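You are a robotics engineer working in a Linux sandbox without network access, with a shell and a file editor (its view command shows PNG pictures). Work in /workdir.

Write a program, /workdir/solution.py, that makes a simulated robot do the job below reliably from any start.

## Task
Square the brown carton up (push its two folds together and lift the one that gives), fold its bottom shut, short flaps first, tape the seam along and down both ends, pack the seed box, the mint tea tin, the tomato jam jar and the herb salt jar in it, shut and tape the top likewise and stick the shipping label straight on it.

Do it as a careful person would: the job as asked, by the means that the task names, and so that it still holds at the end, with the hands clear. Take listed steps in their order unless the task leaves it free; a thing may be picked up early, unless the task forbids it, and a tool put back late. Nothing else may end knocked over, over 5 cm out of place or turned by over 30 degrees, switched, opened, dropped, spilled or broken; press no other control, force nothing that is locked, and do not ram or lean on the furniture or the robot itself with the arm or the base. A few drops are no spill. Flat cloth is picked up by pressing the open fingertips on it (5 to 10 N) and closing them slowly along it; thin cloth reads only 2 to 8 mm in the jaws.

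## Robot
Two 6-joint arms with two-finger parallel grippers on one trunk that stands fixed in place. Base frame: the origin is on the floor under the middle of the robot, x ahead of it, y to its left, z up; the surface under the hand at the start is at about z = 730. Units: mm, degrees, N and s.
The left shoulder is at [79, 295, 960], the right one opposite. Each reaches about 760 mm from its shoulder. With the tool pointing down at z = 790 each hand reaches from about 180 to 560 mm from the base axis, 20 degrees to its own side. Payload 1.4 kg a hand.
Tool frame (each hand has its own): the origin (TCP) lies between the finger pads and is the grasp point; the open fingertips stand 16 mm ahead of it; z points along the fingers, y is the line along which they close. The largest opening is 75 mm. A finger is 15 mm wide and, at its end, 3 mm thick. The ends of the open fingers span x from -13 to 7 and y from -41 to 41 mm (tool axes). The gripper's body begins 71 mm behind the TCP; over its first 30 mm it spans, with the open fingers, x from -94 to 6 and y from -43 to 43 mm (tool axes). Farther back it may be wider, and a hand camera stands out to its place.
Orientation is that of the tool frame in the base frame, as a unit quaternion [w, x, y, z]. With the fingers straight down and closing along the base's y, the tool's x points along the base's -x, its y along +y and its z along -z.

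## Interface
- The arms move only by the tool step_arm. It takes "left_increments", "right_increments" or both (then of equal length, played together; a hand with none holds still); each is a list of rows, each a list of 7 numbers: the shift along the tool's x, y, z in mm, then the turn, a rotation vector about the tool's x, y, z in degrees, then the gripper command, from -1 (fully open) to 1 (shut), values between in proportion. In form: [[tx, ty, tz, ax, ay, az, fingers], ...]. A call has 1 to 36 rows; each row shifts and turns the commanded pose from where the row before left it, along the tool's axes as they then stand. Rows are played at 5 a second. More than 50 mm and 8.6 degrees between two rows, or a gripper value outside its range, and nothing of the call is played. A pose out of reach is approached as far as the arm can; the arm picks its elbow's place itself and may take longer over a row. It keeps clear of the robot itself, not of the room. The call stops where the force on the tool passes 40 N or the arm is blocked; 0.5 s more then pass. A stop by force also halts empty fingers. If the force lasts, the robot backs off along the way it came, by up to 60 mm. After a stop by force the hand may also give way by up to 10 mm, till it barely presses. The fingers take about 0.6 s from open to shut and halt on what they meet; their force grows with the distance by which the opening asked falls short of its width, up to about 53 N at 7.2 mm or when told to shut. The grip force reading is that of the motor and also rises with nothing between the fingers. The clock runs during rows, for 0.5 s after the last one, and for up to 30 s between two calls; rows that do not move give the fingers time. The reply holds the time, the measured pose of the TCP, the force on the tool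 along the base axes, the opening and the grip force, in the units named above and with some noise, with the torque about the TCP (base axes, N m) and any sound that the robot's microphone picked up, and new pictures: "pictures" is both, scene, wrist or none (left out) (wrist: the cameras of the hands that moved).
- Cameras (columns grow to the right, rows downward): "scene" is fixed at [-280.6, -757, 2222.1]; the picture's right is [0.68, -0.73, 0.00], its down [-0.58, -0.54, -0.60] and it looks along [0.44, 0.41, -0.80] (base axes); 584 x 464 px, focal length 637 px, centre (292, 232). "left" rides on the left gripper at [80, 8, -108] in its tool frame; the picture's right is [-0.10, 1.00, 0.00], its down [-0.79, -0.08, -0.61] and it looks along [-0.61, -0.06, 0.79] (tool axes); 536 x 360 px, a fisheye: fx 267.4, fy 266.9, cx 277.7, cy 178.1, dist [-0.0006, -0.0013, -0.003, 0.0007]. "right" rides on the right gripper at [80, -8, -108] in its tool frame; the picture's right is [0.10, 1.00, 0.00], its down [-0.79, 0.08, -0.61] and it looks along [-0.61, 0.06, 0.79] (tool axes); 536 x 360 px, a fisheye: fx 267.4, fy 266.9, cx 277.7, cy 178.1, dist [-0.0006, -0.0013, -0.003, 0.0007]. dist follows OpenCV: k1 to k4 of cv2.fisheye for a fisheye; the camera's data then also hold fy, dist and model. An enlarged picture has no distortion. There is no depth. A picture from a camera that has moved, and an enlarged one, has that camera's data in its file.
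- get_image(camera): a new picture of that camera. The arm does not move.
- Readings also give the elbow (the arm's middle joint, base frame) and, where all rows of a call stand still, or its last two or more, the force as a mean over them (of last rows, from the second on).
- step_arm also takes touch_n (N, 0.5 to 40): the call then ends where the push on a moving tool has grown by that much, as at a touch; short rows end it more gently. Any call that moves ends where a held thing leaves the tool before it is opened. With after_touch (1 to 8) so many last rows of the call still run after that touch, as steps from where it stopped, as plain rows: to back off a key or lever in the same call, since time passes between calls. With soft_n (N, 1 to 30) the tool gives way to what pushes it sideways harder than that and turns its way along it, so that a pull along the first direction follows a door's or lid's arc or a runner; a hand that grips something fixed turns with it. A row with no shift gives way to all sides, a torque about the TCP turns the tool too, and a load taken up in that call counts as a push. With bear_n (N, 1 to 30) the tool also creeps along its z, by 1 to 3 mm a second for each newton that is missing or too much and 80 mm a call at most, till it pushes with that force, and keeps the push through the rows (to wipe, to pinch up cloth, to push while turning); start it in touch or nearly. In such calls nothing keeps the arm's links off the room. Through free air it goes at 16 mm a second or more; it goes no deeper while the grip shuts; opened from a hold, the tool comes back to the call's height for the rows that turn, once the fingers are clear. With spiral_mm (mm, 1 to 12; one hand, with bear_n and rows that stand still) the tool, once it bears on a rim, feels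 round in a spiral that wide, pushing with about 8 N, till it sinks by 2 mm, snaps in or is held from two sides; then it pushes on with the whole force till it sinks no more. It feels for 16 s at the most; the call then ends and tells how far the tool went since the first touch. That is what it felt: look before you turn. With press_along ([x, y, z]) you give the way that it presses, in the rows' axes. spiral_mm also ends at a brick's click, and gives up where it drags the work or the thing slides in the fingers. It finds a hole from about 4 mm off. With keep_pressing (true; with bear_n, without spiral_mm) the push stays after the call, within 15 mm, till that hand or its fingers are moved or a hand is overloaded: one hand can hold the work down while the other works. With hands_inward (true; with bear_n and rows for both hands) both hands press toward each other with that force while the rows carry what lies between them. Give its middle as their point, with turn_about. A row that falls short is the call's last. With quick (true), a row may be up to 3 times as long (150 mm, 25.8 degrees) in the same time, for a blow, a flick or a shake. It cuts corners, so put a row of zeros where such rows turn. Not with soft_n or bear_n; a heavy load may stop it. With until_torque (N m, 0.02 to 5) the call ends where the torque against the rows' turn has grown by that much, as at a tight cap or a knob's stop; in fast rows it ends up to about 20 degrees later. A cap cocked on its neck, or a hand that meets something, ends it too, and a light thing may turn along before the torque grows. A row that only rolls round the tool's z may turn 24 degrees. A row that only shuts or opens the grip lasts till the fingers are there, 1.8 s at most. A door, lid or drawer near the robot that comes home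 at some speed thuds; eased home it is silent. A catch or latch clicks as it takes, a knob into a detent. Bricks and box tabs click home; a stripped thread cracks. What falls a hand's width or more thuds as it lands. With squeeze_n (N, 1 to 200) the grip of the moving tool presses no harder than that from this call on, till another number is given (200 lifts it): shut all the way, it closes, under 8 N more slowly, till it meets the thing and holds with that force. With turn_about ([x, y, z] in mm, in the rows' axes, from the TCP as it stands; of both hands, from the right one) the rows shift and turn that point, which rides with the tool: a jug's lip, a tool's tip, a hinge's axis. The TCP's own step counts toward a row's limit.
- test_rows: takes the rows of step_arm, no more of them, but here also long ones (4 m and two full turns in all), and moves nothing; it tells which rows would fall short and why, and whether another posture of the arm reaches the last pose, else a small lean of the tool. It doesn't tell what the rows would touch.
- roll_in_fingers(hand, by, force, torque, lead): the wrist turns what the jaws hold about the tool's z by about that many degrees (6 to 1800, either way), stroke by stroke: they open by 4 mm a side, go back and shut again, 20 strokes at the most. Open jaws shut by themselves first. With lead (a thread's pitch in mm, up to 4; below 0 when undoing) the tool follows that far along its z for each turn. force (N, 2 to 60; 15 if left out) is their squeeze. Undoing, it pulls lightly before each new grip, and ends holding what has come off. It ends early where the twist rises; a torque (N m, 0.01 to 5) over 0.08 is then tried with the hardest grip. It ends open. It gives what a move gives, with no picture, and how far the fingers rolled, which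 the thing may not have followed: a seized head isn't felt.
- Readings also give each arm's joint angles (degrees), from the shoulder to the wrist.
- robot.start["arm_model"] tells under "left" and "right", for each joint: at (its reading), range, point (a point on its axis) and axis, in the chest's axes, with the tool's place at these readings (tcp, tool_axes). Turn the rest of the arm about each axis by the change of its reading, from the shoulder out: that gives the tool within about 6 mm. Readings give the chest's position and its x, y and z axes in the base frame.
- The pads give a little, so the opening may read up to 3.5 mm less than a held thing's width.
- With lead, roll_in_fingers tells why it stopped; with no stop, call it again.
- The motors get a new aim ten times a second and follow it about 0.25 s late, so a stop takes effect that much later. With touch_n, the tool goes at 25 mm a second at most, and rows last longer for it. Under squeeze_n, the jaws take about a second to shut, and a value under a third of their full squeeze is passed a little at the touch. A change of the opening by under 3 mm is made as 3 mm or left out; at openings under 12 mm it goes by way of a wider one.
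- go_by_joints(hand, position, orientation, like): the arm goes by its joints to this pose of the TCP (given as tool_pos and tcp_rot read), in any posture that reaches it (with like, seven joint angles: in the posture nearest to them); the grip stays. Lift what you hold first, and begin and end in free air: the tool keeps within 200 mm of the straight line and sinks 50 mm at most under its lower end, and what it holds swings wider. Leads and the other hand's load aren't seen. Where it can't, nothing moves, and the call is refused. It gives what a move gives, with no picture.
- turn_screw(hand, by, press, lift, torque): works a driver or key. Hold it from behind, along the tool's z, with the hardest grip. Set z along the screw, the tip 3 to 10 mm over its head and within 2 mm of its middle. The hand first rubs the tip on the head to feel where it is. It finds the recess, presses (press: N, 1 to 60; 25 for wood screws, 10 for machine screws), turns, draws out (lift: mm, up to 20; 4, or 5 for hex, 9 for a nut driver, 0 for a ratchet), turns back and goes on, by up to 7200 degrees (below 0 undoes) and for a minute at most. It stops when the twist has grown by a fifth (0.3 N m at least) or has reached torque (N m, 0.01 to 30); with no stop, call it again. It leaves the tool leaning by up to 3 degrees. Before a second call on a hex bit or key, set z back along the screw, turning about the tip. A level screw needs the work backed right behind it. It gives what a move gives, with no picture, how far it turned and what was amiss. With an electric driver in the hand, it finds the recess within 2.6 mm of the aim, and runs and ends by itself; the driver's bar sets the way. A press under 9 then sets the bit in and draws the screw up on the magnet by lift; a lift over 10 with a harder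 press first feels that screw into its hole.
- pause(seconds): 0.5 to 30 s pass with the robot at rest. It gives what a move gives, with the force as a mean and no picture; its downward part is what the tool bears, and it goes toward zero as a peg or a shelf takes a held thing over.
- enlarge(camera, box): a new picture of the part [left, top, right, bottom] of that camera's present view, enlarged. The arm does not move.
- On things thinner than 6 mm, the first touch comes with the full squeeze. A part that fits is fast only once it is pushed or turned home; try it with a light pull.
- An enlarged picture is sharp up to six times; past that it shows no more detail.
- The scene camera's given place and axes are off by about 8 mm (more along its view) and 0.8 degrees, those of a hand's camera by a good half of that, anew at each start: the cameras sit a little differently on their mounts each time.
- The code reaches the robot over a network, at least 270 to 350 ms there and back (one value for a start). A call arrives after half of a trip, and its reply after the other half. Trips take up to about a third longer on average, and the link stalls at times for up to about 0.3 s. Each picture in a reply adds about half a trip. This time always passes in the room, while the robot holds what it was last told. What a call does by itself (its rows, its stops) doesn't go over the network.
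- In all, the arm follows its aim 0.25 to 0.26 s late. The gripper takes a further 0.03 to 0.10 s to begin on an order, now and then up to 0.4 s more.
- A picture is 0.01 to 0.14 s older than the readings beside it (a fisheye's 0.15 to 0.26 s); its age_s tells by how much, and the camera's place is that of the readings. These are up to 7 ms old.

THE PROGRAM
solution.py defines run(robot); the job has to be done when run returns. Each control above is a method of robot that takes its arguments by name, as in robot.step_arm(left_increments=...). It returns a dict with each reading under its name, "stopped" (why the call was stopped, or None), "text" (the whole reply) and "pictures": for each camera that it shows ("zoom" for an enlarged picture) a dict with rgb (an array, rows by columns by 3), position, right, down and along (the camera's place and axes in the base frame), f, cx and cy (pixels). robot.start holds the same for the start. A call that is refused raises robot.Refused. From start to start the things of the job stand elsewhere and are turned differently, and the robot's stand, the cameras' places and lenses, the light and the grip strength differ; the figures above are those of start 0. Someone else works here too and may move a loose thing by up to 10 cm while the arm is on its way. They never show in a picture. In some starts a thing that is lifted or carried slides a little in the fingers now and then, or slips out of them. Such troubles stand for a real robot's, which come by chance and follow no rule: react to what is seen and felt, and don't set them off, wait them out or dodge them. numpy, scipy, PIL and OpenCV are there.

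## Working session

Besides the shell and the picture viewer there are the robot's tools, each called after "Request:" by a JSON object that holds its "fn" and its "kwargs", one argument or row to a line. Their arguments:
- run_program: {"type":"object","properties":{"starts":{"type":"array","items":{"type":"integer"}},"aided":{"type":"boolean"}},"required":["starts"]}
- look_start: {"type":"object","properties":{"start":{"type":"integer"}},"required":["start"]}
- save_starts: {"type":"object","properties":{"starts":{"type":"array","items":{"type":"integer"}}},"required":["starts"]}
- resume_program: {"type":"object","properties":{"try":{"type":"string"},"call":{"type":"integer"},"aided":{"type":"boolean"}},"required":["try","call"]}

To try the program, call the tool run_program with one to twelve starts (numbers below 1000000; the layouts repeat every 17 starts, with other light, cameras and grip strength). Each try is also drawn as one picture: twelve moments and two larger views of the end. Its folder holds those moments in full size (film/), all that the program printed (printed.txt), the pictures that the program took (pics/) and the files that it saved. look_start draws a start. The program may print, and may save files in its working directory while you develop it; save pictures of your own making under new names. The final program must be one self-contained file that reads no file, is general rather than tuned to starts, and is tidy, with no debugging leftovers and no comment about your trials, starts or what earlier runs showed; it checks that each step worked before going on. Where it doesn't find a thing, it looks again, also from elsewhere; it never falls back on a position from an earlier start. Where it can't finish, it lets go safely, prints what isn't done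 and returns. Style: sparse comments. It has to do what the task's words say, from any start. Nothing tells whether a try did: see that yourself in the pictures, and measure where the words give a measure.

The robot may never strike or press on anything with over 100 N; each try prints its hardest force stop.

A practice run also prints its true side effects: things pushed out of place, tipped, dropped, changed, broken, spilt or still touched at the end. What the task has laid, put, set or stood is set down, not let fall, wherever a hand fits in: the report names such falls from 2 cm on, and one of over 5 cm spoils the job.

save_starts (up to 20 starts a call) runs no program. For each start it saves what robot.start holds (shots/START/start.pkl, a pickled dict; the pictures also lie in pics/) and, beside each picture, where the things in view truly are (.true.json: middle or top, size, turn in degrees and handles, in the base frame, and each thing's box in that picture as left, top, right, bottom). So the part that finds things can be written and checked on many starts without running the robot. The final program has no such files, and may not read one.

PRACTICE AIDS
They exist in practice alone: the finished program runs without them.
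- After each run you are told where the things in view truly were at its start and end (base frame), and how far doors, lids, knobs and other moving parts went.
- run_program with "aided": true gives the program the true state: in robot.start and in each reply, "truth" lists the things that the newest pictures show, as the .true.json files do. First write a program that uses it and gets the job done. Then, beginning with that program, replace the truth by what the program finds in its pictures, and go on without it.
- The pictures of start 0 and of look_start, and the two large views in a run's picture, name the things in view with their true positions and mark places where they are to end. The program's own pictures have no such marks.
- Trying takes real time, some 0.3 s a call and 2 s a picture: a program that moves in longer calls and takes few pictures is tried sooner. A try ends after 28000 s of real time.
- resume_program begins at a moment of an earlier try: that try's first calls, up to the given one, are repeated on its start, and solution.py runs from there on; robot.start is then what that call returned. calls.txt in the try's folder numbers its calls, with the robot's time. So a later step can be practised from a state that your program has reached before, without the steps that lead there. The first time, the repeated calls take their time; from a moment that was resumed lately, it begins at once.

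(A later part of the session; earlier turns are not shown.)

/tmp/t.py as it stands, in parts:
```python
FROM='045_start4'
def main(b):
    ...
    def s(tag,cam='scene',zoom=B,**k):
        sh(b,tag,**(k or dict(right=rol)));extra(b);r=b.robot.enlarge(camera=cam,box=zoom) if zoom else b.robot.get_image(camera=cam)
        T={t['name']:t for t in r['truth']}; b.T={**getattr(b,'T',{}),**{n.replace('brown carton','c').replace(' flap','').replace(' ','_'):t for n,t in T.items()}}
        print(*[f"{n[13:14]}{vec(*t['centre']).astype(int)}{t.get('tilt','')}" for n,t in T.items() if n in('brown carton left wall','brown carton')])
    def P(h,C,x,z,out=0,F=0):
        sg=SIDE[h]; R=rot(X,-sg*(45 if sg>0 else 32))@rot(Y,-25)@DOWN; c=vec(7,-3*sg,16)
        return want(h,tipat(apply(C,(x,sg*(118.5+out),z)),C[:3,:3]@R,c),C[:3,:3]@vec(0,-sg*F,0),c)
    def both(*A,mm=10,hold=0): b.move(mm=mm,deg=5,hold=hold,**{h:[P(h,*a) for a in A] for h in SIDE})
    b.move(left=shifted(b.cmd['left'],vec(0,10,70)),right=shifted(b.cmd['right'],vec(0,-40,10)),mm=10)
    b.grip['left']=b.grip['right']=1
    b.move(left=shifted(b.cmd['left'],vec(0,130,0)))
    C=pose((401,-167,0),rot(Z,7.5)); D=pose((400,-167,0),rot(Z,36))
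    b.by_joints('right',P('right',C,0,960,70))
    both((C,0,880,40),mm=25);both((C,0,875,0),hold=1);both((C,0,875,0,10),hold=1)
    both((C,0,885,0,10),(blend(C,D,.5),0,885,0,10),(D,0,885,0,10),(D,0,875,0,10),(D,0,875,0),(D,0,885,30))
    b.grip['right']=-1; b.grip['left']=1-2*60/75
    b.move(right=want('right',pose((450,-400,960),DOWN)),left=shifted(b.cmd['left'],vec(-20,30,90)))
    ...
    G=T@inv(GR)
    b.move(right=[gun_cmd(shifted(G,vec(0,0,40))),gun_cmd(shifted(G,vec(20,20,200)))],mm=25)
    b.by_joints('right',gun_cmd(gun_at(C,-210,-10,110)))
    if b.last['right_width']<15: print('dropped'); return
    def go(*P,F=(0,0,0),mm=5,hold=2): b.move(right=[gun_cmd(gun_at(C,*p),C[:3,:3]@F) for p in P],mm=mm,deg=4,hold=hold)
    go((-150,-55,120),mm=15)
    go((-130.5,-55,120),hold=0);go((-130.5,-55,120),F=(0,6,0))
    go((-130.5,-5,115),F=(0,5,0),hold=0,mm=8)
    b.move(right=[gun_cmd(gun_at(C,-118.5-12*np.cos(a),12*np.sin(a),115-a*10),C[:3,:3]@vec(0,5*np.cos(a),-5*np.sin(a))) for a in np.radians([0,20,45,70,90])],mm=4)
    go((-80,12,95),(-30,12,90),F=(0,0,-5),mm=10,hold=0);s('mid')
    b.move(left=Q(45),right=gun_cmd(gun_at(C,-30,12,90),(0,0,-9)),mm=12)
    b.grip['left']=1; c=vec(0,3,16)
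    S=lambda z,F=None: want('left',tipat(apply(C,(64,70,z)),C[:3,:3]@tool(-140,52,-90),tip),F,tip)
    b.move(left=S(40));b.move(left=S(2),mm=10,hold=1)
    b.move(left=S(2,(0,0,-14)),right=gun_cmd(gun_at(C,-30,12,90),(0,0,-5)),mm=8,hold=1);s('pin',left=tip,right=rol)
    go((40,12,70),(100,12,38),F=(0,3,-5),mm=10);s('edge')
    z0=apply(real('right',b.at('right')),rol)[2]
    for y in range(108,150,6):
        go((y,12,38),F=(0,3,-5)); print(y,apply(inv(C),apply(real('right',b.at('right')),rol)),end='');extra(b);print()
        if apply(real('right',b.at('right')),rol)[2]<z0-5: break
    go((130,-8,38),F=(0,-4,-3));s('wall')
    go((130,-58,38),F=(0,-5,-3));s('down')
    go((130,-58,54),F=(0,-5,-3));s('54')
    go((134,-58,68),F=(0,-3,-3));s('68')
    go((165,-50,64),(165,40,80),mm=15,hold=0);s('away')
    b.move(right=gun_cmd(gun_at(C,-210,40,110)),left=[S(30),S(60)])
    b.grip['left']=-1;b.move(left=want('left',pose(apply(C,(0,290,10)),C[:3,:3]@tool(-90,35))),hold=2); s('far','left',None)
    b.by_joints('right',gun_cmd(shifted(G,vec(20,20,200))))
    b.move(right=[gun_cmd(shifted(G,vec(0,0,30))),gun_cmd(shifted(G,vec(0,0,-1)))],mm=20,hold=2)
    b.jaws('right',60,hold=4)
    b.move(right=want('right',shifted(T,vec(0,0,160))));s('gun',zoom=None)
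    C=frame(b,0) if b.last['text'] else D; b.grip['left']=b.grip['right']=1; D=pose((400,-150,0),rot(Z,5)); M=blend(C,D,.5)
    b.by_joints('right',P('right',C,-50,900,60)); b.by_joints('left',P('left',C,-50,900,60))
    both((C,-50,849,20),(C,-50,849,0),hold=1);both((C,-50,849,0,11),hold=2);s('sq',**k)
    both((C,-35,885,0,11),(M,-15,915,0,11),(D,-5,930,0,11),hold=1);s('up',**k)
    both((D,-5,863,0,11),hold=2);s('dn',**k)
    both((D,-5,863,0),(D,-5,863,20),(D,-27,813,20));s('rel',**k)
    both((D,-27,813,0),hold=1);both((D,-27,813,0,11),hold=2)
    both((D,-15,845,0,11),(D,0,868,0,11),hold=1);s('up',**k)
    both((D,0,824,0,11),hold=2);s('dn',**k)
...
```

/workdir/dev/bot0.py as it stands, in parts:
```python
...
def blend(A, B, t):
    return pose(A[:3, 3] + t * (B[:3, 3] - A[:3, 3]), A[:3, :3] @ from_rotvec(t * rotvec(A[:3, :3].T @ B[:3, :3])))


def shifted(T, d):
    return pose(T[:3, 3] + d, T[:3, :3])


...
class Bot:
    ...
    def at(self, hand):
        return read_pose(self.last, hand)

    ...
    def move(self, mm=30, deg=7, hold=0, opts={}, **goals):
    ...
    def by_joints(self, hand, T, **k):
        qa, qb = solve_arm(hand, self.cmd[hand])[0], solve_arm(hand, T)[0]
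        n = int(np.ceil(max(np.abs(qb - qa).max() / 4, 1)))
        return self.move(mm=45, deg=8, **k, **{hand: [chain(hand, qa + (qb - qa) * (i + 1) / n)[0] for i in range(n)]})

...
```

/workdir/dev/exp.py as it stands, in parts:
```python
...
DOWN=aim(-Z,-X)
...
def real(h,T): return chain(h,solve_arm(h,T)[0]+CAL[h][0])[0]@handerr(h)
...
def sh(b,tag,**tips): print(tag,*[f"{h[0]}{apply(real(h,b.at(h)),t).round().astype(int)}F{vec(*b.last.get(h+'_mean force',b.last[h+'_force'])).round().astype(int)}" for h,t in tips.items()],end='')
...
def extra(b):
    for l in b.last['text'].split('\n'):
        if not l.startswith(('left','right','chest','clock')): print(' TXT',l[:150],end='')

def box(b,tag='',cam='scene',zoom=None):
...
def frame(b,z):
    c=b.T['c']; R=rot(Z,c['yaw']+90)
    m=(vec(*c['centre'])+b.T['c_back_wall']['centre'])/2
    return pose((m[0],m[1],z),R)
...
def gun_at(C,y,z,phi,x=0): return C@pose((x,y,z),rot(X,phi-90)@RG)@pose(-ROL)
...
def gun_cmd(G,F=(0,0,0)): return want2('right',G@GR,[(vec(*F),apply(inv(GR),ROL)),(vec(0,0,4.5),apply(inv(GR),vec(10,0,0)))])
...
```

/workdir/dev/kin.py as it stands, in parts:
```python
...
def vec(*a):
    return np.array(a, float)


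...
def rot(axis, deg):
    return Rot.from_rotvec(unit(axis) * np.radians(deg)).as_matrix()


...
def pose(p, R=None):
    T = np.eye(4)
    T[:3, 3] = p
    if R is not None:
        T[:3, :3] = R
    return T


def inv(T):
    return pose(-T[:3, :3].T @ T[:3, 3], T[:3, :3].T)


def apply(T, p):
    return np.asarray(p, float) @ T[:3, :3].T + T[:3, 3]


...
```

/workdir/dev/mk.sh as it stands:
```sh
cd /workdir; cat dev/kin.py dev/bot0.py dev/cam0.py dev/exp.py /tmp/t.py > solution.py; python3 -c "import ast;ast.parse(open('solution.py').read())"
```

```bash
cd /workdir; cat runs/054_start4/printed.txt; ls runs/054_start4 runs/054_start4/film runs/054_start4/pics | head -70; tail -32 runs/051_start4/solution.py | head -24
```

```text
resumed 192.4 192.4
turned r[ 266 -369  959]F[-5  1 -1][ 334 -216  861]90 l[328 -73 861]
[ 399.  -166.   914.5] 38.0
shut l[ 359 -112  913]F[-1  2 18][ 334 -216  861]90 l[327 -74 861]
90.2 90.3
21.8
mid r[ 420 -190  926]F[2 0 2] TXT heard: rip, snap, rip[ 334 -217  861]90 l[327 -74 861]
pin l[408 -69 910]F[ 1  0 10] r[ 420 -191  925]F[-1  1  1][ 334 -216  861]90 l[327 -74 861]
edge r[338 -70 925]F[ 1 -2  3] TXT heard: rip, rip, rip, rip, rip[ 334 -216  861]90 l[327 -74 861]
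108 [ 10.  120.2  10.5]
114 [  5.3 143.3 -11.7]
wall r[316 -62 897]F[-1  2 -3][ 334 -216  861]90 l[328 -74 861]
down r[318 -65 849]F[-2  3 -2] TXT heard: rip[ 339 -218  861]90 l[329 -76 861]
54 r[322 -66 855]F[-4  6 -3] TXT heard: snap[ 345 -221  861]90 l[331 -79 861]
68 r[323 -54 864]F[-4  5  1][ 347 -221  861]90 l[332 -80 861]
away r[303 -40 953]F[ 0  0 -6][ 347 -221  861]90 l[332 -80 861]
far r[ 531 -334  955]F[-4  2 -5][ 347 -221  861]90 l[333 -79 861]
gun r[ 587 -517  919]F[ 1  0 -1][ 347 -221  861]90 l[333 -79 861]
IK! right (array([-15. ,  69.6,  15.2, 106.8,  52.1, -57. ]), np.float64(-18.79192981840579))
REACH righ joint 4 at its end (1 is at the shoulder); short by 3.0 mm and 2.0 degrees)
Traceback (most recent call last):
  File "solution.py", line 260, in run
    try: main(b)
         ~~~~^^^
  File "solution.py", line 404, in main
    b.by_joints('right',P('right',C,-50,900,60)); b.by_joints('left',P('left',C,-50,900,60))
    ~~~~~~~~~~~^^^^^^^^^^^^^^^^^^^^^^^^^^^^^^^^^
  File "solution.py", line 166, in by_joints
    return self.move(mm=45, deg=8, **k, **{hand: [chain(hand, qa + (qb - qa) * (i + 1) / n)[0] for i in range(n)]})
           ~~~~~~~~~^^^^^^^^^^^^^^^^^^^^^^^^^^^^^^^^^^^^^^^^^^^^^^^^^^^^^^^^^^^^^^^^^^^^^^^^^^^^^^^^^^^^^^^^^^^^^^^
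  File "solution.py", line 161, in move
    return self.play({h: p + [p[-1]] * hold for h, p in paths.items()}, **opts)
           ~~~~~~~~~^^^^^^^^^^^^^^^^^^^^^^^^^^^^^^^^^^^^^^^^^^^^^^^^^^^^^^^^^^^
  File "solution.py", line 141, in play
    self.last = self.robot.step_arm(**rows, **opts)
                ~~~~~~~~~~~~~~~~~~~^^^^^^^^^^^^^^^^
  File "solution.py", line 253, in f
    r=getattr(s.r,n)(**k); s.L.append((n,{**{h:T.copy() for h,T in s.b.cmd.items()},'grip':dict(s.b.grip)},r)); return r
Refused: row 1 steps farther than a row can; nothing moved
runs/054_start4:
calls.txt
film
film.png
log.pkl
pics
printed.txt
solution.py

runs/054_start4/film:
00_190s.png
01_203s.png
02_216s.png
03_218s.png
04_235s.png
05_251s.png
06_267s.png
07_284s.png
08_301s.png
09_320s.png
10_327s.png
11_334s.png

runs/054_start4/pics:
151_scene.json
151_scene.png
155_zoom.json
155_zoom.png
170_zoom.json
170_zoom.png
175_zoom.json
175_zoom.png
178_zoom.json
178_zoom.png
182_zoom.json
182_zoom.png
184_zoom.json
184_zoom.png
186_zoom.json
186_zoom.png
189_zoom.json
189_zoom.png
191_zoom.json
191_zoom.png
194_left.json
194_left.png
200_scene.json
200_scene.png
    for y in range(122,165,7):
        go((y,12,78),F=(0,0,-10)); sh(b,y,right=rol,left=tip); print()
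        if apply(real('right',b.at('right')),rol)[2]<z0-6: break
    s('over')
    y=apply(inv(C),apply(real('right',b.at('right')),rol))[1]
    go((y+2,-4,60),F=(0,0,-4));s('a')
    b.move(left=[S(170,-70),S(290,-20)])
    go((y-3,-10,35),(y-22,-70,35),F=(0,0,-4),mm=5);s('down')
    go((y-26,-70,50),F=(0,0,-4));s('50')
    go((y-26,-70,64),F=(0,0,-4));s('64')
    go((y+25,-50,64),(y+25,40,80),mm=15,hold=0);s('away')
    b.move(right=gun_cmd(gun_at(C,-230,40,110)),left=want('left',pose((375,215,905),tool(-87,45))))
    b.grip['left']=-1; b.move(left=b.cmd['left'],hold=4); s('far','left',[170,120,400,310])
    b.by_joints('right',gun_cmd(shifted(G,vec(20,20,230))))
    b.move(right=[gun_cmd(shifted(G,vec(0,0,30))),gun_cmd(shifted(G,vec(0,0,-1)))],mm=20,hold=2)
    b.jaws('right',60,hold=4)
    b.move(right=want('right',shifted(T,vec(0,0,160))));s('gun',zoom=None)
    C=frame(b,0); b.grip['left']=b.grip['right']=1
    def P(h,x,z,u,out=0,F=0):
        sg=SIDE[h]; R=tool(-80,60,40-125*u) if sg>0 else tool(50,60,25+122*u)
        return want(h,tipat(apply(C,(x,sg*(118.5+4+out),z)),C[:3,:3]@R,tip),C[:3,:3]@vec(0,-sg*F,0),tip)
    def both(*A,mm=12,hold=0): b.move(mm=mm,deg=7,hold=hold,**{h:[P(h,*a) for a in A] for h in SIDE})
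    k=dict(left=tip,right=tip)
    b.by_joints('right',P('right',-60,880,0,50)); b.by_joints('left',P('left',-60,880,0,50))
```

```bash
cd /workdir
python3 - <<'E'
s=open('/tmp/t.py').read()
s=s.replace("C[:3,:3]@vec(0,5*np.cos(a),-5*np.sin(a))) for a in np.radians([0,20,45,70,90])],mm=4)","C[:3,:3]@vec(0,5*np.cos(a),-8*np.sin(a))) for a in np.radians([0,20,45,70,90])],mm=4,hold=2);sh(b,'e0',right=rol);extra(b)")
s=s.replace("    go((-80,12,95),(-30,12,90),F=(0,0,-5),mm=10,hold=0);s('mid')","""    for y in (-100,-70,-30):
        go((y,12,85),F=(0,0,-9),mm=8,hold=2);print(y,apply(inv(C),apply(real('right',b.at('right')),rol)),vec(*b.last['right_mean force']),end='');extra(b);print()""")
s=s.replace("gun_at(C,-30,12,90)","gun_at(C,-30,12,85)").replace("right=gun_cmd(gun_at(C,-30,12,85),(0,0,-5))","right=gun_cmd(gun_at(C,-30,12,85),(0,0,-8))")
s=s.replace("go((40,12,70),(100,12,38),F=(0,3,-5),mm=10);s('edge')","go((40,12,70),F=(0,2,-8),mm=10,hold=0);go((100,12,38),F=(0,3,-5),mm=10);sh(b,'edge',right=rol);extra(b)")
s=s.replace(";s('pin',left=tip,right=rol)","").replace("go((130,-8,38),F=(0,-4,-3));s('wall')","go((130,-8,38),F=(0,-4,-3))").replace("go((130,-58,38),F=(0,-5,-3));s('down')","go((130,-58,38),F=(0,-5,-3));extra(b)")
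s=s.replace("    go((134,-58,68),F=(0,-3,-3));s('68')\n","").replace("go((165,-50,64),(165,40,80),mm=15,hold=0);s('away')","go((165,-50,54),(165,40,80),mm=15,hold=0);extra(b)")
i=s.index("    C=frame(b,0) if")
s=s[:i]+"""    C=frame(b,0) if b.last['text'] else D; b.grip['left']=b.grip['right']=1; D=pose((400,-160,0),rot(Z,3)); M=blend(C,D,.5)
    b.by_joints('right',P('right',C,0,960,50)); b.by_joints('left',P('left',C,0,900,50))
    both((C,0,880,30),mm=25);both((C,0,875,0),hold=1);both((C,0,875,0,10),hold=1)
    both((C,0,885,0,10),(M,0,885,0,10),(D,0,885,0,10),(D,0,875,0,10),(D,0,875,0),(D,0,875,20));s('back',**k)
    D=frame(b,0) if b.last['text'] else D
    both((D,-50,849,20),(D,-50,849,0),hold=1);both((D,-50,849,0,11),hold=2)
    both((D,-40,880,0,11),hold=1);s('up',**k)
    both((D,-15,915,0,11),(D,-5,925,0,11),hold=1);s('up',**k)
    both((D,-5,863,0,11),hold=2);s('dn',**k)
    both((D,-5,863,0),(D,-5,863,20),(D,-27,813,20))
    both((D,-27,813,0),hold=1);both((D,-27,813,0,11),hold=2)
    both((D,-15,845,0,11),(D,0,868,0,11),hold=1);s('up',**k)
    both((D,0,824,0,11),hold=2);s('dn',**k)
    both((D,0,824,0),(D,0,825,25),(D,0,900,60));box(b)
"""
open('/tmp/t.py','w').write(s)
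E
sh dev/mk.sh; python3 dev/dry.py 045_start4 103
```

```text
 | IK problems: 0
```

Request:
{"fn": "resume_program", "kwargs": {
  "try": "runs/045_start4",
  "call": 103,
  "aided": true
}}

```text
start 4: the program ran to its end; ended at 246 s after 18 calls; force stops 0; side effects: parcel back bottom is still touched; parcel front bottom is still touched; picture: runs/055_start4/film.png
truly, at the start (base frame, mm): brown carton middle [410.0, -137.0, 732.0], turned -90.0 degrees; seed box middle [415.0, 60.0, 745.0], turned -82.0 degrees; brown carton inside top [365.0, -137.0, 813.0], turned -90.0 degrees; mint tea tin middle [280.0, 249.0, 762.0], turned 134.0 degrees; tomato jam jar middle [281.0, 71.0, 761.0], turned -89.0 degrees; herb salt jar middle [371.0, 170.0, 759.0], turned 123.0 degrees; shipping label middle [545.0, 128.0, 805.0], turned -90.0 degrees; brown carton left bottom flap middle [323.0, -102.0, 738.0], turned to 0.0 degrees (shut 90.0, open 0.0); brown carton front bottom flap middle [319.0, -137.0, 732.0], turned to 0.0 degrees (shut 90.0, open 0.0); brown carton left wall middle [410.0, -102.0, 738.0], turned to 2.0 degrees (shut 90.0, open 0.0); brown carton back bottom flap middle [319.0, -297.0, 741.0], turned to 0.0 degrees (shut 90.0, open 0.0); brown carton left top flap middle [497.0, -102.0, 738.0], turned to 0.0 degrees (shut 90.0, open 0.0); brown carton back wall middle [410.0, -297.0, 741.0], turned to 178.0 degrees (shut 90.0, open 0.0); brown carton front top flap middle [501.0, -137.0, 732.0], turned to 0.0 degrees (shut 90.0, open 0.0); brown carton right bottom flap middle [323.0, -332.0, 735.0], turned to -0.0 degrees (shut 90.0, open 0.0); brown carton right wall middle [410.0, -332.0, 735.0], turned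 to 2.0 degrees (shut 90.0, open 0.0)
truly, at the end (base frame, mm): brown carton middle [335.0, -215.0, 861.0], turned -53.0 degrees; brown carton inside top [400.0, -165.0, 906.0], turned -53.0 degrees; mint tea tin middle [280.0, 249.0, 762.0], turned 134.0 degrees; tomato jam jar middle [281.0, 71.0, 761.0], turned -89.0 degrees; herb salt jar middle [371.0, 170.0, 759.0], turned 123.0 degrees; shipping label middle [545.0, 128.0, 805.0], turned -90.0 degrees; brown carton left bottom flap middle [354.0, -105.0, 908.0], turned to 89.7 degrees (shut 90.0, open 0.0); brown carton left wall middle [330.0, -72.0, 861.0], turned to 89.9 degrees (shut 90.0, open 0.0); brown carton front bottom flap middle [367.0, -190.0, 912.0], turned to 90.0 degrees (shut 90.0, open 0.0); brown carton back bottom flap middle [433.0, -140.0, 912.0], turned to 89.9 degrees (shut 90.0, open 0.0); brown carton back wall middle [466.0, -116.0, 861.0], turned to 90.1 degrees (shut 90.0, open 0.0); brown carton right bottom flap middle [446.0, -226.0, 908.0], turned to 89.7 degrees (shut 90.0, open 0.0); brown carton left top flap middle [330.0, -72.0, 774.0], turned to 0.0 degrees (shut 90.0, open 0.0); brown carton front top flap middle [336.0, -214.0, 770.0], turned to 1.3 degrees (shut 90.0, open 0.0); brown carton back top flap middle [465.0, -116.0, 770.0], turned to 1.1 degrees (shut 90.0, open 0.0); brown carton right wall middle [471.0, -258.0, 861.0], turned to 89.9 degrees (shut 90.0, open 0.0)
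truly, parts that move: brown carton left bottom flap turns from 90 (shut) to 0 (open) degrees: 0 at the start, 0 to 90 on the way, 89.7 at the end; brown carton front bottom flap turns from 90 (shut) to 0 (open) degrees: 0 at the start, 0 to 90.3 on the way, 90 at the end; brown carton left wall turns from 90 (shut) to 0 (open) degrees: 2 at the start, 2 to 90.5 on the way, 89.9 at the end; brown carton back bottom flap turns from 90 (shut) to 0 (open) degrees: 0 at the start, 0 to 90.3 on the way, 89.9 at the end; brown carton left top flap turns from 90 (shut) to 0 (open) degrees: 0 at the start, 0 to 0 on the way, 0 at the end; brown carton back wall turns from 90 (shut) to 0 (open) degrees: 178 at the start, 89.5 to 178 on the way, 90.1 at the end; brown carton front top flap turns from 90 (shut) to 0 (open) degrees: 0 at the start, 0 to 2.3 on the way, 1.3 at the end; brown carton right bottom flap turns from 90 (shut) to 0 (open) degrees: -0 at the start, -0 to 90 on the way, 89.7 at the end
resumed 192.4 192.4
turned r[ 266 -369  959]F[-6  1 -1][ 335 -215  861]90 l[330 -72 861]
[ 400.  -165.5  914.5] 37.0
shut l[ 360 -112  913]F[-1  1 19][ 335 -214  861]90 l[330 -72 861]
90.3 90.3
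21.8
STOP stopped in row 4 (right hand): the held thing left the tool; the commanded pose is now the measured one
dropped
```

View /workdir/runs/055_start4/film.png

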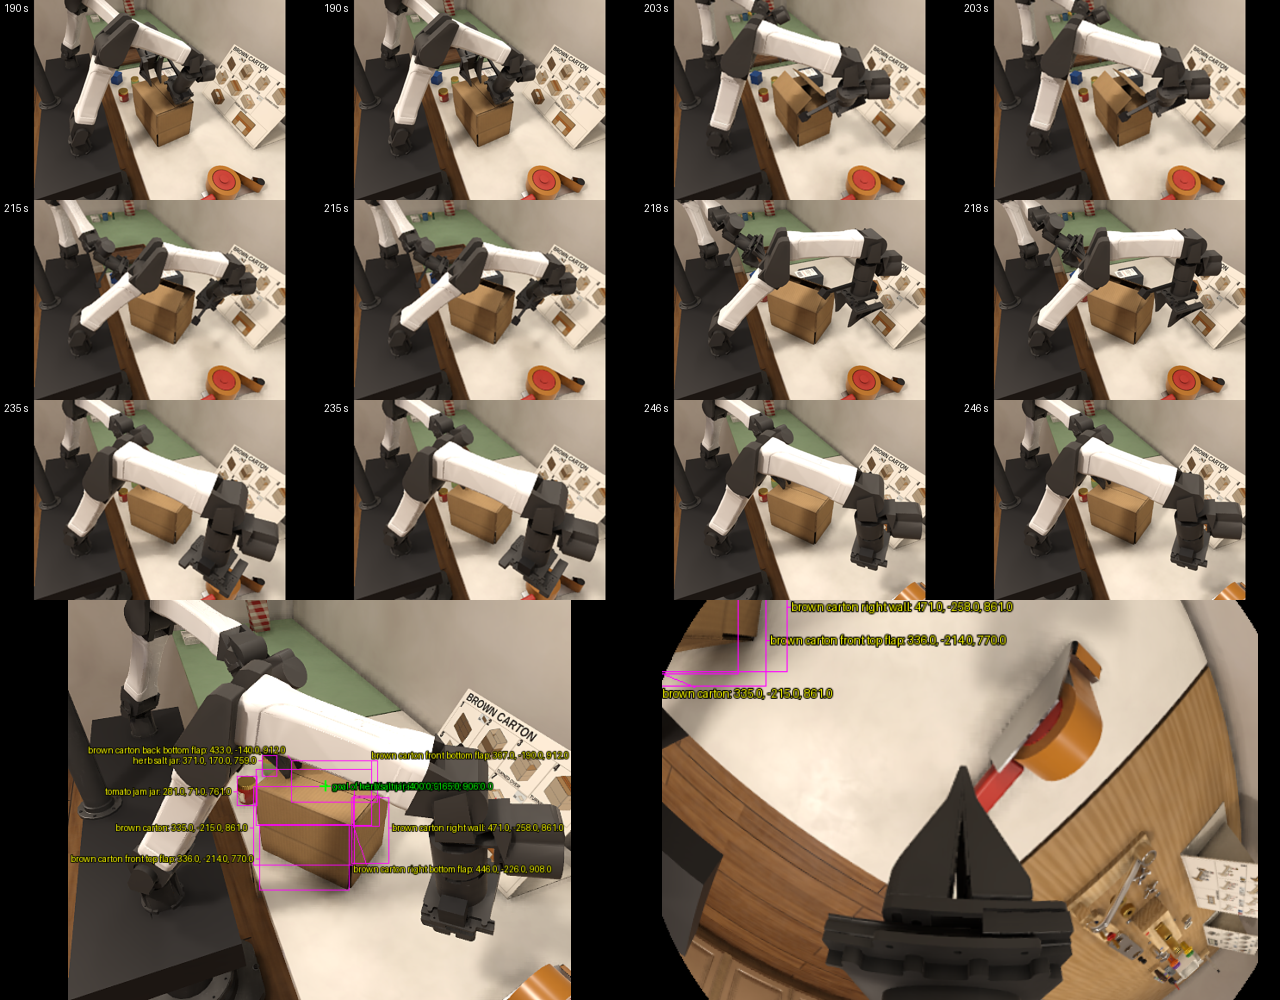

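```bash
cd /workdir; tail -8 runs/055_start4/calls.txt | cut -c1-250; python3 - <<'E'
import pickle
for d in ('055','047','049','030'):
    st,L=pickle.load(open(f'/workdir/runs/{d}_start4/log.pkl','rb'))
    for n,c,r in L:
        if r.get('stopped'): print(d,r['clock'],r['stopped'],r['right_tool_pos'],r['right_width'],[l for l in r['text'].split('\n') if 'heard' in l])
E
grep -n "left the tool" runs/*/calls.txt | cut -c1-200
```

```text
114 223.8 s step_arm
115 227.2 s step_arm
116 227.6 s enlarge
117 234.7 s step_arm
118 237.9 s step_arm
119 241.4 s step_arm
120 244.0 s step_arm
121 246.3 s step_arm
055 246.3 stopped in row 4 (right hand): the held thing left the tool; the commanded pose is now the measured one [472.1, -537.3, 966.8] 0.0 ['heard: thud']
```

Request:
{"fn": "resume_program", "kwargs": {
  "try": "runs/045_start4",
  "call": 103,
  "aided": true
}}

```text
start 4: the program crashed; ended at 331 s after 49 calls; force stops 0; side effects: none; picture: runs/056_start4/film.png
truly, at the start (base frame, mm): brown carton middle [410.0, -137.0, 732.0], turned -90.0 degrees; seed box middle [415.0, 60.0, 745.0], turned -82.0 degrees; brown carton inside top [365.0, -137.0, 813.0], turned -90.0 degrees; mint tea tin middle [280.0, 249.0, 762.0], turned 134.0 degrees; tomato jam jar middle [281.0, 71.0, 761.0], turned -89.0 degrees; herb salt jar middle [371.0, 170.0, 759.0], turned 123.0 degrees; shipping label middle [545.0, 128.0, 805.0], turned -90.0 degrees; brown carton left bottom flap middle [323.0, -102.0, 738.0], turned to 0.0 degrees (shut 90.0, open 0.0); brown carton front bottom flap middle [319.0, -137.0, 732.0], turned to 0.0 degrees (shut 90.0, open 0.0); brown carton left wall middle [410.0, -102.0, 738.0], turned to 2.0 degrees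 (shut 90.0, open 0.0); brown carton back bottom flap middle [319.0, -297.0, 741.0], turned to 0.0 degrees (shut 90.0, open 0.0); brown carton left top flap middle [497.0, -102.0, 738.0], turned to 0.0 degrees (shut 90.0, open 0.0); brown carton back wall middle [410.0, -297.0, 741.0], turned to 178.0 degrees (shut 90.0, open 0.0); brown carton front top flap middle [501.0, -137.0, 732.0], turned to 0.0 degrees (shut 90.0, open 0.0); brown carton right bottom flap middle [323.0, -332.0, 735.0], turned to -0.0 degrees (shut 90.0, open 0.0); brown carton right wall middle [410.0, -332.0, 735.0], turned to 2.0 degrees (shut 90.0, open 0.0)
truly, at the end (base frame, mm): brown carton middle [346.0, -220.0, 861.0], turned -50.0 degrees; seed box middle [415.0, 60.0, 745.0], turned -82.0 degrees; brown carton inside top [408.0, -167.0, 906.0], turned -50.0 degrees; mint tea tin middle [280.0, 249.0, 762.0], turned 134.0 degrees; tomato jam jar middle [281.0, 71.0, 761.0], turned -89.0 degrees; herb salt jar middle [371.0, 170.0, 759.0], turned 123.0 degrees; shipping label middle [545.0, 128.0, 805.0], turned -90.0 degrees; brown carton right wall middle [484.0, -256.0, 861.0], turned to 89.9 degrees (shut 90.0, open 0.0); brown carton left wall middle [333.0, -78.0, 861.0], turned to 89.9 degrees (shut 90.0, open 0.0); brown carton right bottom flap middle [458.0, -225.0, 908.0], turned to 89.9 degrees (shut 90.0, open 0.0); red tape gun middle [446.0, -531.0, 759.0], turned 28.0 degrees; brown carton left bottom flap middle [359.0, -109.0, 908.0], turned to 89.9 degrees (shut 90.0, open 0.0); brown carton left top flap middle [333.0, -78.0, 774.0], turned to 0.0 degrees (shut 90.0, open 0.0); brown carton right top flap middle [484.0, -256.0, 774.0], turned to 0.2 degrees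 (shut 90.0, open 0.0); brown carton front bottom flap middle [377.0, -194.0, 912.0], turned to 90.2 degrees (shut 90.0, open 0.0); brown carton back bottom flap middle [440.0, -140.0, 912.0], turned to 90.2 degrees (shut 90.0, open 0.0)
truly, parts that move: brown carton left bottom flap turns from 90 (shut) to 0 (open) degrees: 0 at the start, 0 to 90 on the way, 89.9 at the end; brown carton front bottom flap turns from 90 (shut) to 0 (open) degrees: 0 at the start, 0 to 90.3 on the way, 90.2 at the end; brown carton left wall turns from 90 (shut) to 0 (open) degrees: 2 at the start, 2 to 90.5 on the way, 89.9 at the end; brown carton back bottom flap turns from 90 (shut) to 0 (open) degrees: 0 at the start, 0 to 90.3 on the way, 90.2 at the end; brown carton left top flap turns from 90 (shut) to 0 (open) degrees: 0 at the start, 0 to 0 on the way, 0 at the end; brown carton back wall turns from 90 (shut) to 0 (open) degrees: 178 at the start, 89.5 to 178 on the way, 90.1 at the end; brown carton front top flap turns from 90 (shut) to 0 (open) degrees: 0 at the start, 0 to 2.3 on the way, 0.9 at the end; brown carton right bottom flap turns from 90 (shut) to 0 (open) degrees: -0 at the start, -0 to 90 on the way, 89.9 at the end
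resumed 192.4 192.4
turned r[ 266 -369  959]F[0 0 0][ 335 -216  861]90 l[328 -73 861]
[ 399.5 -165.5  914.5] 38.0
shut l[ 359 -113  913]F[-1  2 18][ 335 -215  861]90 l[328 -73 861]
90.3 90.3
21.8
e0 r[ 463 -252  924]F[ 2 -1  3] TXT heard: rip, rip-100 [   2.2 -100.3   10.4] [ 2.4 -0.5  3.5]
-70 [  3.2 -78.2  10.8] [ 2.1 -1.1  3.8] TXT heard: rip
-30 [  4.6 -38.9  11.8] [ 1.8 -0.6  2.9] TXT heard: rip
edge r[340 -71 926]F[ 1 -2  3] TXT heard: rip, rip108 [ 11.2 118.6  11.1]
114 [  7.6 144.2 -11.1]
 TXT heard: rip54 r[324 -64 855]F[-4  6 -3] TXT heard: snap[ 346 -220  861]90 l[332 -78 861]
far r[ 533 -333  953]F[-4  2 -5][ 346 -220  861]90 l[333 -78 861]
gun r[ 588 -516  918]F[ 1 -1  0][ 346 -220  861]90 l[333 -78 861]
IK! right (array([-10.1,  64. ,  15.2, 107.8,  51.1, -49.5]), np.float64(-19.808850631972092))
REACH righ joint 4 at its end (1 is at the shoulder); short by 4.0 mm and 3.0 degrees)
Traceback (most recent call last):
  File "solution.py", line 260, in run
    try: main(b)
         ~~~~^^^
  File "solution.py", line 404, in main
    b.by_joints('right',P('right',C,0,960,50)); b.by_joints('left',P('left',C,0,900,50))
    ~~~~~~~~~~~^^^^^^^^^^^^^^^^^^^^^^^^^^^^^^^
  File "solution.py", line 166, in by_joints
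    return self.move(mm=45, deg=8, **k, **{hand: [chain(hand, qa + (qb - qa) * (i + 1) / n)[0] for i in range(n)]})
           ~~~~~~~~~^^^^^^^^^^^^^^^^^^^^^^^^^^^^^^^^^^^^^^^^^^^^^^^^^^^^^^^^^^^^^^^^^^^^^^^^^^^^^^^^^^^^^^^^^^^^^^^
  File "solution.py", line 161, in move
    return self.play({h: p + [p[-1]] * hold for h, p in paths.items()}, **opts)
           ~~~~~~~~~^^^^^^^^^^^^^^^^^^^^^^^^^^^^^^^^^^^^^^^^^^^^^^^^^^^^^^^^^^^
  File "solution.py", line 141, in play
    self.last = self.robot.step_arm(**rows, **opts)
                ~~~~~~~~~~~~~~~~~~~^^^^^^^^^^^^^^^^
  File "solution.py", line 253, in f
    r=getattr(s.r,n)(**k); s.L.append((n,{**{h:T.copy() for h,T in s.b.cmd.items()},'grip':dict(s.b.grip)},r)); return r
Refused: row 1 steps farther than a row can; nothing moved
```

```bash
cd /workdir; tail -6 runs/056_start4/calls.txt; cp /tmp/t.py dev/t_tape056.py
python3 - <<'E'
s=open('/tmp/t.py').read()
i=s.index("    b.move(left=shifted(b.cmd['left'],vec(0,10,70))"); j=s.index("    C=frame(b,0) if")
s=s[:i]+"    s('go',zoom=None);D=pose((408,-167,0),rot(Z,40))\n"+s[j:]
s=s.replace("FROM='045_start4'","FROM='056_start4'")
s=s.replace("R=rot(X,-sg*(45 if sg>0 else 32))@rot(Y,-25)@DOWN;","R=rot(Y,0 if sg>0 else -np.interp(np.degrees(np.arctan2(C[1,0],C[0,0])),[0,40],[8,32]))@rot(X,-sg*(45 if sg>0 else 32))@rot(Y,-25)@DOWN;")
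s=s.replace("C=frame(b,0) if b.last['text'] else D;","C=D;")
open('/tmp/t.py','w').write(s)
E
sh dev/mk.sh; python3 dev/dry.py 056_start4 $(grep step_arm runs/056_start4/calls.txt | tail -2 | head -1 | cut -d' ' -f1)
```

```text
146 317.4 s step_arm
147 320.8 s step_arm
148 322.6 s step_arm
149 324.7 s step_arm
150 325.1 s get_image
151 330.3 s step_arm
 | IK problems: 0
```

Request:
{"fn": "resume_program", "kwargs": {
  "try": "runs/056_start4",
  "call": 149,
  "aided": true
}}

```text
start 4: the program ran to its end; ended at 380 s after 26 calls; force stops 0; side effects: none; picture: runs/057_start4/film.png
truly, at the start (base frame, mm): brown carton middle [410.0, -137.0, 732.0], turned -90.0 degrees; seed box middle [415.0, 60.0, 745.0], turned -82.0 degrees; brown carton inside top [365.0, -137.0, 813.0], turned -90.0 degrees; mint tea tin middle [280.0, 249.0, 762.0], turned 134.0 degrees; tomato jam jar middle [281.0, 71.0, 761.0], turned -89.0 degrees; herb salt jar middle [371.0, 170.0, 759.0], turned 123.0 degrees; shipping label middle [545.0, 128.0, 805.0], turned -90.0 degrees; brown carton left bottom flap middle [323.0, -102.0, 738.0], turned to 0.0 degrees (shut 90.0, open 0.0); brown carton front bottom flap middle [319.0, -137.0, 732.0], turned to 0.0 degrees (shut 90.0, open 0.0); brown carton left wall middle [410.0, -102.0, 738.0], turned to 2.0 degrees (shut 90.0, open 0.0); brown carton back bottom flap middle [319.0, -297.0, 741.0], turned to 0.0 degrees (shut 90.0, open 0.0); brown carton left top flap middle [497.0, -102.0, 738.0], turned to 0.0 degrees (shut 90.0, open 0.0); brown carton back wall middle [410.0, -297.0, 741.0], turned to 178.0 degrees (shut 90.0, open 0.0); brown carton front top flap middle [501.0, -137.0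, 732.0], turned to 0.0 degrees (shut 90.0, open 0.0); brown carton right bottom flap middle [323.0, -332.0, 735.0], turned to -0.0 degrees (shut 90.0, open 0.0); brown carton right wall middle [410.0, -332.0, 735.0], turned to 2.0 degrees (shut 90.0, open 0.0)
truly, at the end (base frame, mm): brown carton middle [477.0, -149.0, 782.0], turned -85.0 degrees; mint tea tin middle [280.0, 249.0, 762.0], turned 134.0 degrees; tomato jam jar middle [281.0, 71.0, 761.0], turned -89.0 degrees; herb salt jar middle [371.0, 170.0, 759.0], turned 123.0 degrees; shipping label middle [545.0, 128.0, 805.0], turned -90.0 degrees; brown carton right top flap middle [406.0, -272.0, 870.0], turned to 0.2 degrees (shut 90.0, open 0.0); brown carton left top flap middle [385.0, -40.0, 870.0], turned to 0.0 degrees (shut 90.0, open 0.0); brown carton right wall middle [406.0, -273.0, 782.0], turned to 89.9 degrees (shut 90.0, open 0.0); brown carton left wall middle [385.0, -40.0, 782.0], turned to 89.9 degrees (shut 90.0, open 0.0); brown carton back top flap middle [315.0, -163.0, 874.0], turned to 1.0 degrees (shut 90.0, open 0.0); brown carton front top flap middle [477.0, -149.0, 874.0], turned to 0.9 degrees (shut 90.0, open 0.0); brown carton left bottom flap middle [389.0, -80.0, 735.0], turned to 89.8 degrees (shut 90.0, open 0.0); red tape gun middle [438.0, -530.0, 759.0], turned 27.0 degrees; brown carton back wall middle [314.0, -163.0, 782.0], turned to 90.1 degrees (shut 90.0, open 0.0); label feeder middle [571.0, 128.0, 767.0], turned -90.0 degrees; brown carton back bottom flap middle [355.0, -160.0, 732.0], turned to 90.1 degrees (shut 90.0, open 0.0)
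truly, parts that move: brown carton left bottom flap turns from 90 (shut) to 0 (open) degrees: 0 at the start, 0 to 90 on the way, 89.8 at the end; brown carton front bottom flap turns from 90 (shut) to 0 (open) degrees: 0 at the start, 0 to 90.3 on the way, 90.1 at the end; brown carton left wall turns from 90 (shut) to 0 (open) degrees: 2 at the start, 2 to 90.5 on the way, 89.9 at the end; brown carton back bottom flap turns from 90 (shut) to 0 (open) degrees: 0 at the start, 0 to 90.3 on the way, 90.1 at the end; brown carton left top flap turns from 90 (shut) to 0 (open) degrees: 0 at the start, 0 to 0 on the way, 0 at the end; brown carton back wall turns from 90 (shut) to 0 (open) degrees: 178 at the start, 89.5 to 178 on the way, 90.1 at the end; brown carton front top flap turns from 90 (shut) to 0 (open) degrees: 0 at the start, 0 to 2.3 on the way, 0.9 at the end; brown carton right bottom flap turns from 90 (shut) to 0 (open) degrees: -0 at the start, -0 to 90 on the way, 89.8 at the end
resumed 324.7 324.7
go r[ 588 -517  919]F[0 1 0][ 346 -220  861]90 l[333 -78 861]
back l[398 -16 872]F[ 2 -1  0] r[ 417 -303  876]F[-2  2  0][ 317 -162  861]90 l[393 -41 861]
up l[356 -41 881]F[-2  8 -1] r[ 373 -277  881]F[ 1 -8 -3][ 331 -161  897]103 l[402 -39 877]
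up l[391 -38 925]F[-2  9 -1] r[ 408 -274  928]F[-2 -8 -2][ 406 -154  954]173 l[384 -41 870]
dn l[390 -39 866]F[-1  8  3] r[ 407 -275  866]F[ 0 -9  1][ 402 -156  896]180 l[390 -40 813]
up l[397 -39 866]F[-2  7 -3] r[ 411 -274  868]F[ 1 -8 -2][ 467 -147  818]79 l[376 -39 839]
dn l[395 -37 824]F[-1  7  1] r[ 410 -273  828]F[ 0 -8  0][ 474 -146  790]88 l[380 -38 797]
  bw=90 [ 314 -163  782] ax[0.0, 0.0, -1.0] c[ 477 -149  782]y-85 lb=90 rb=90
```

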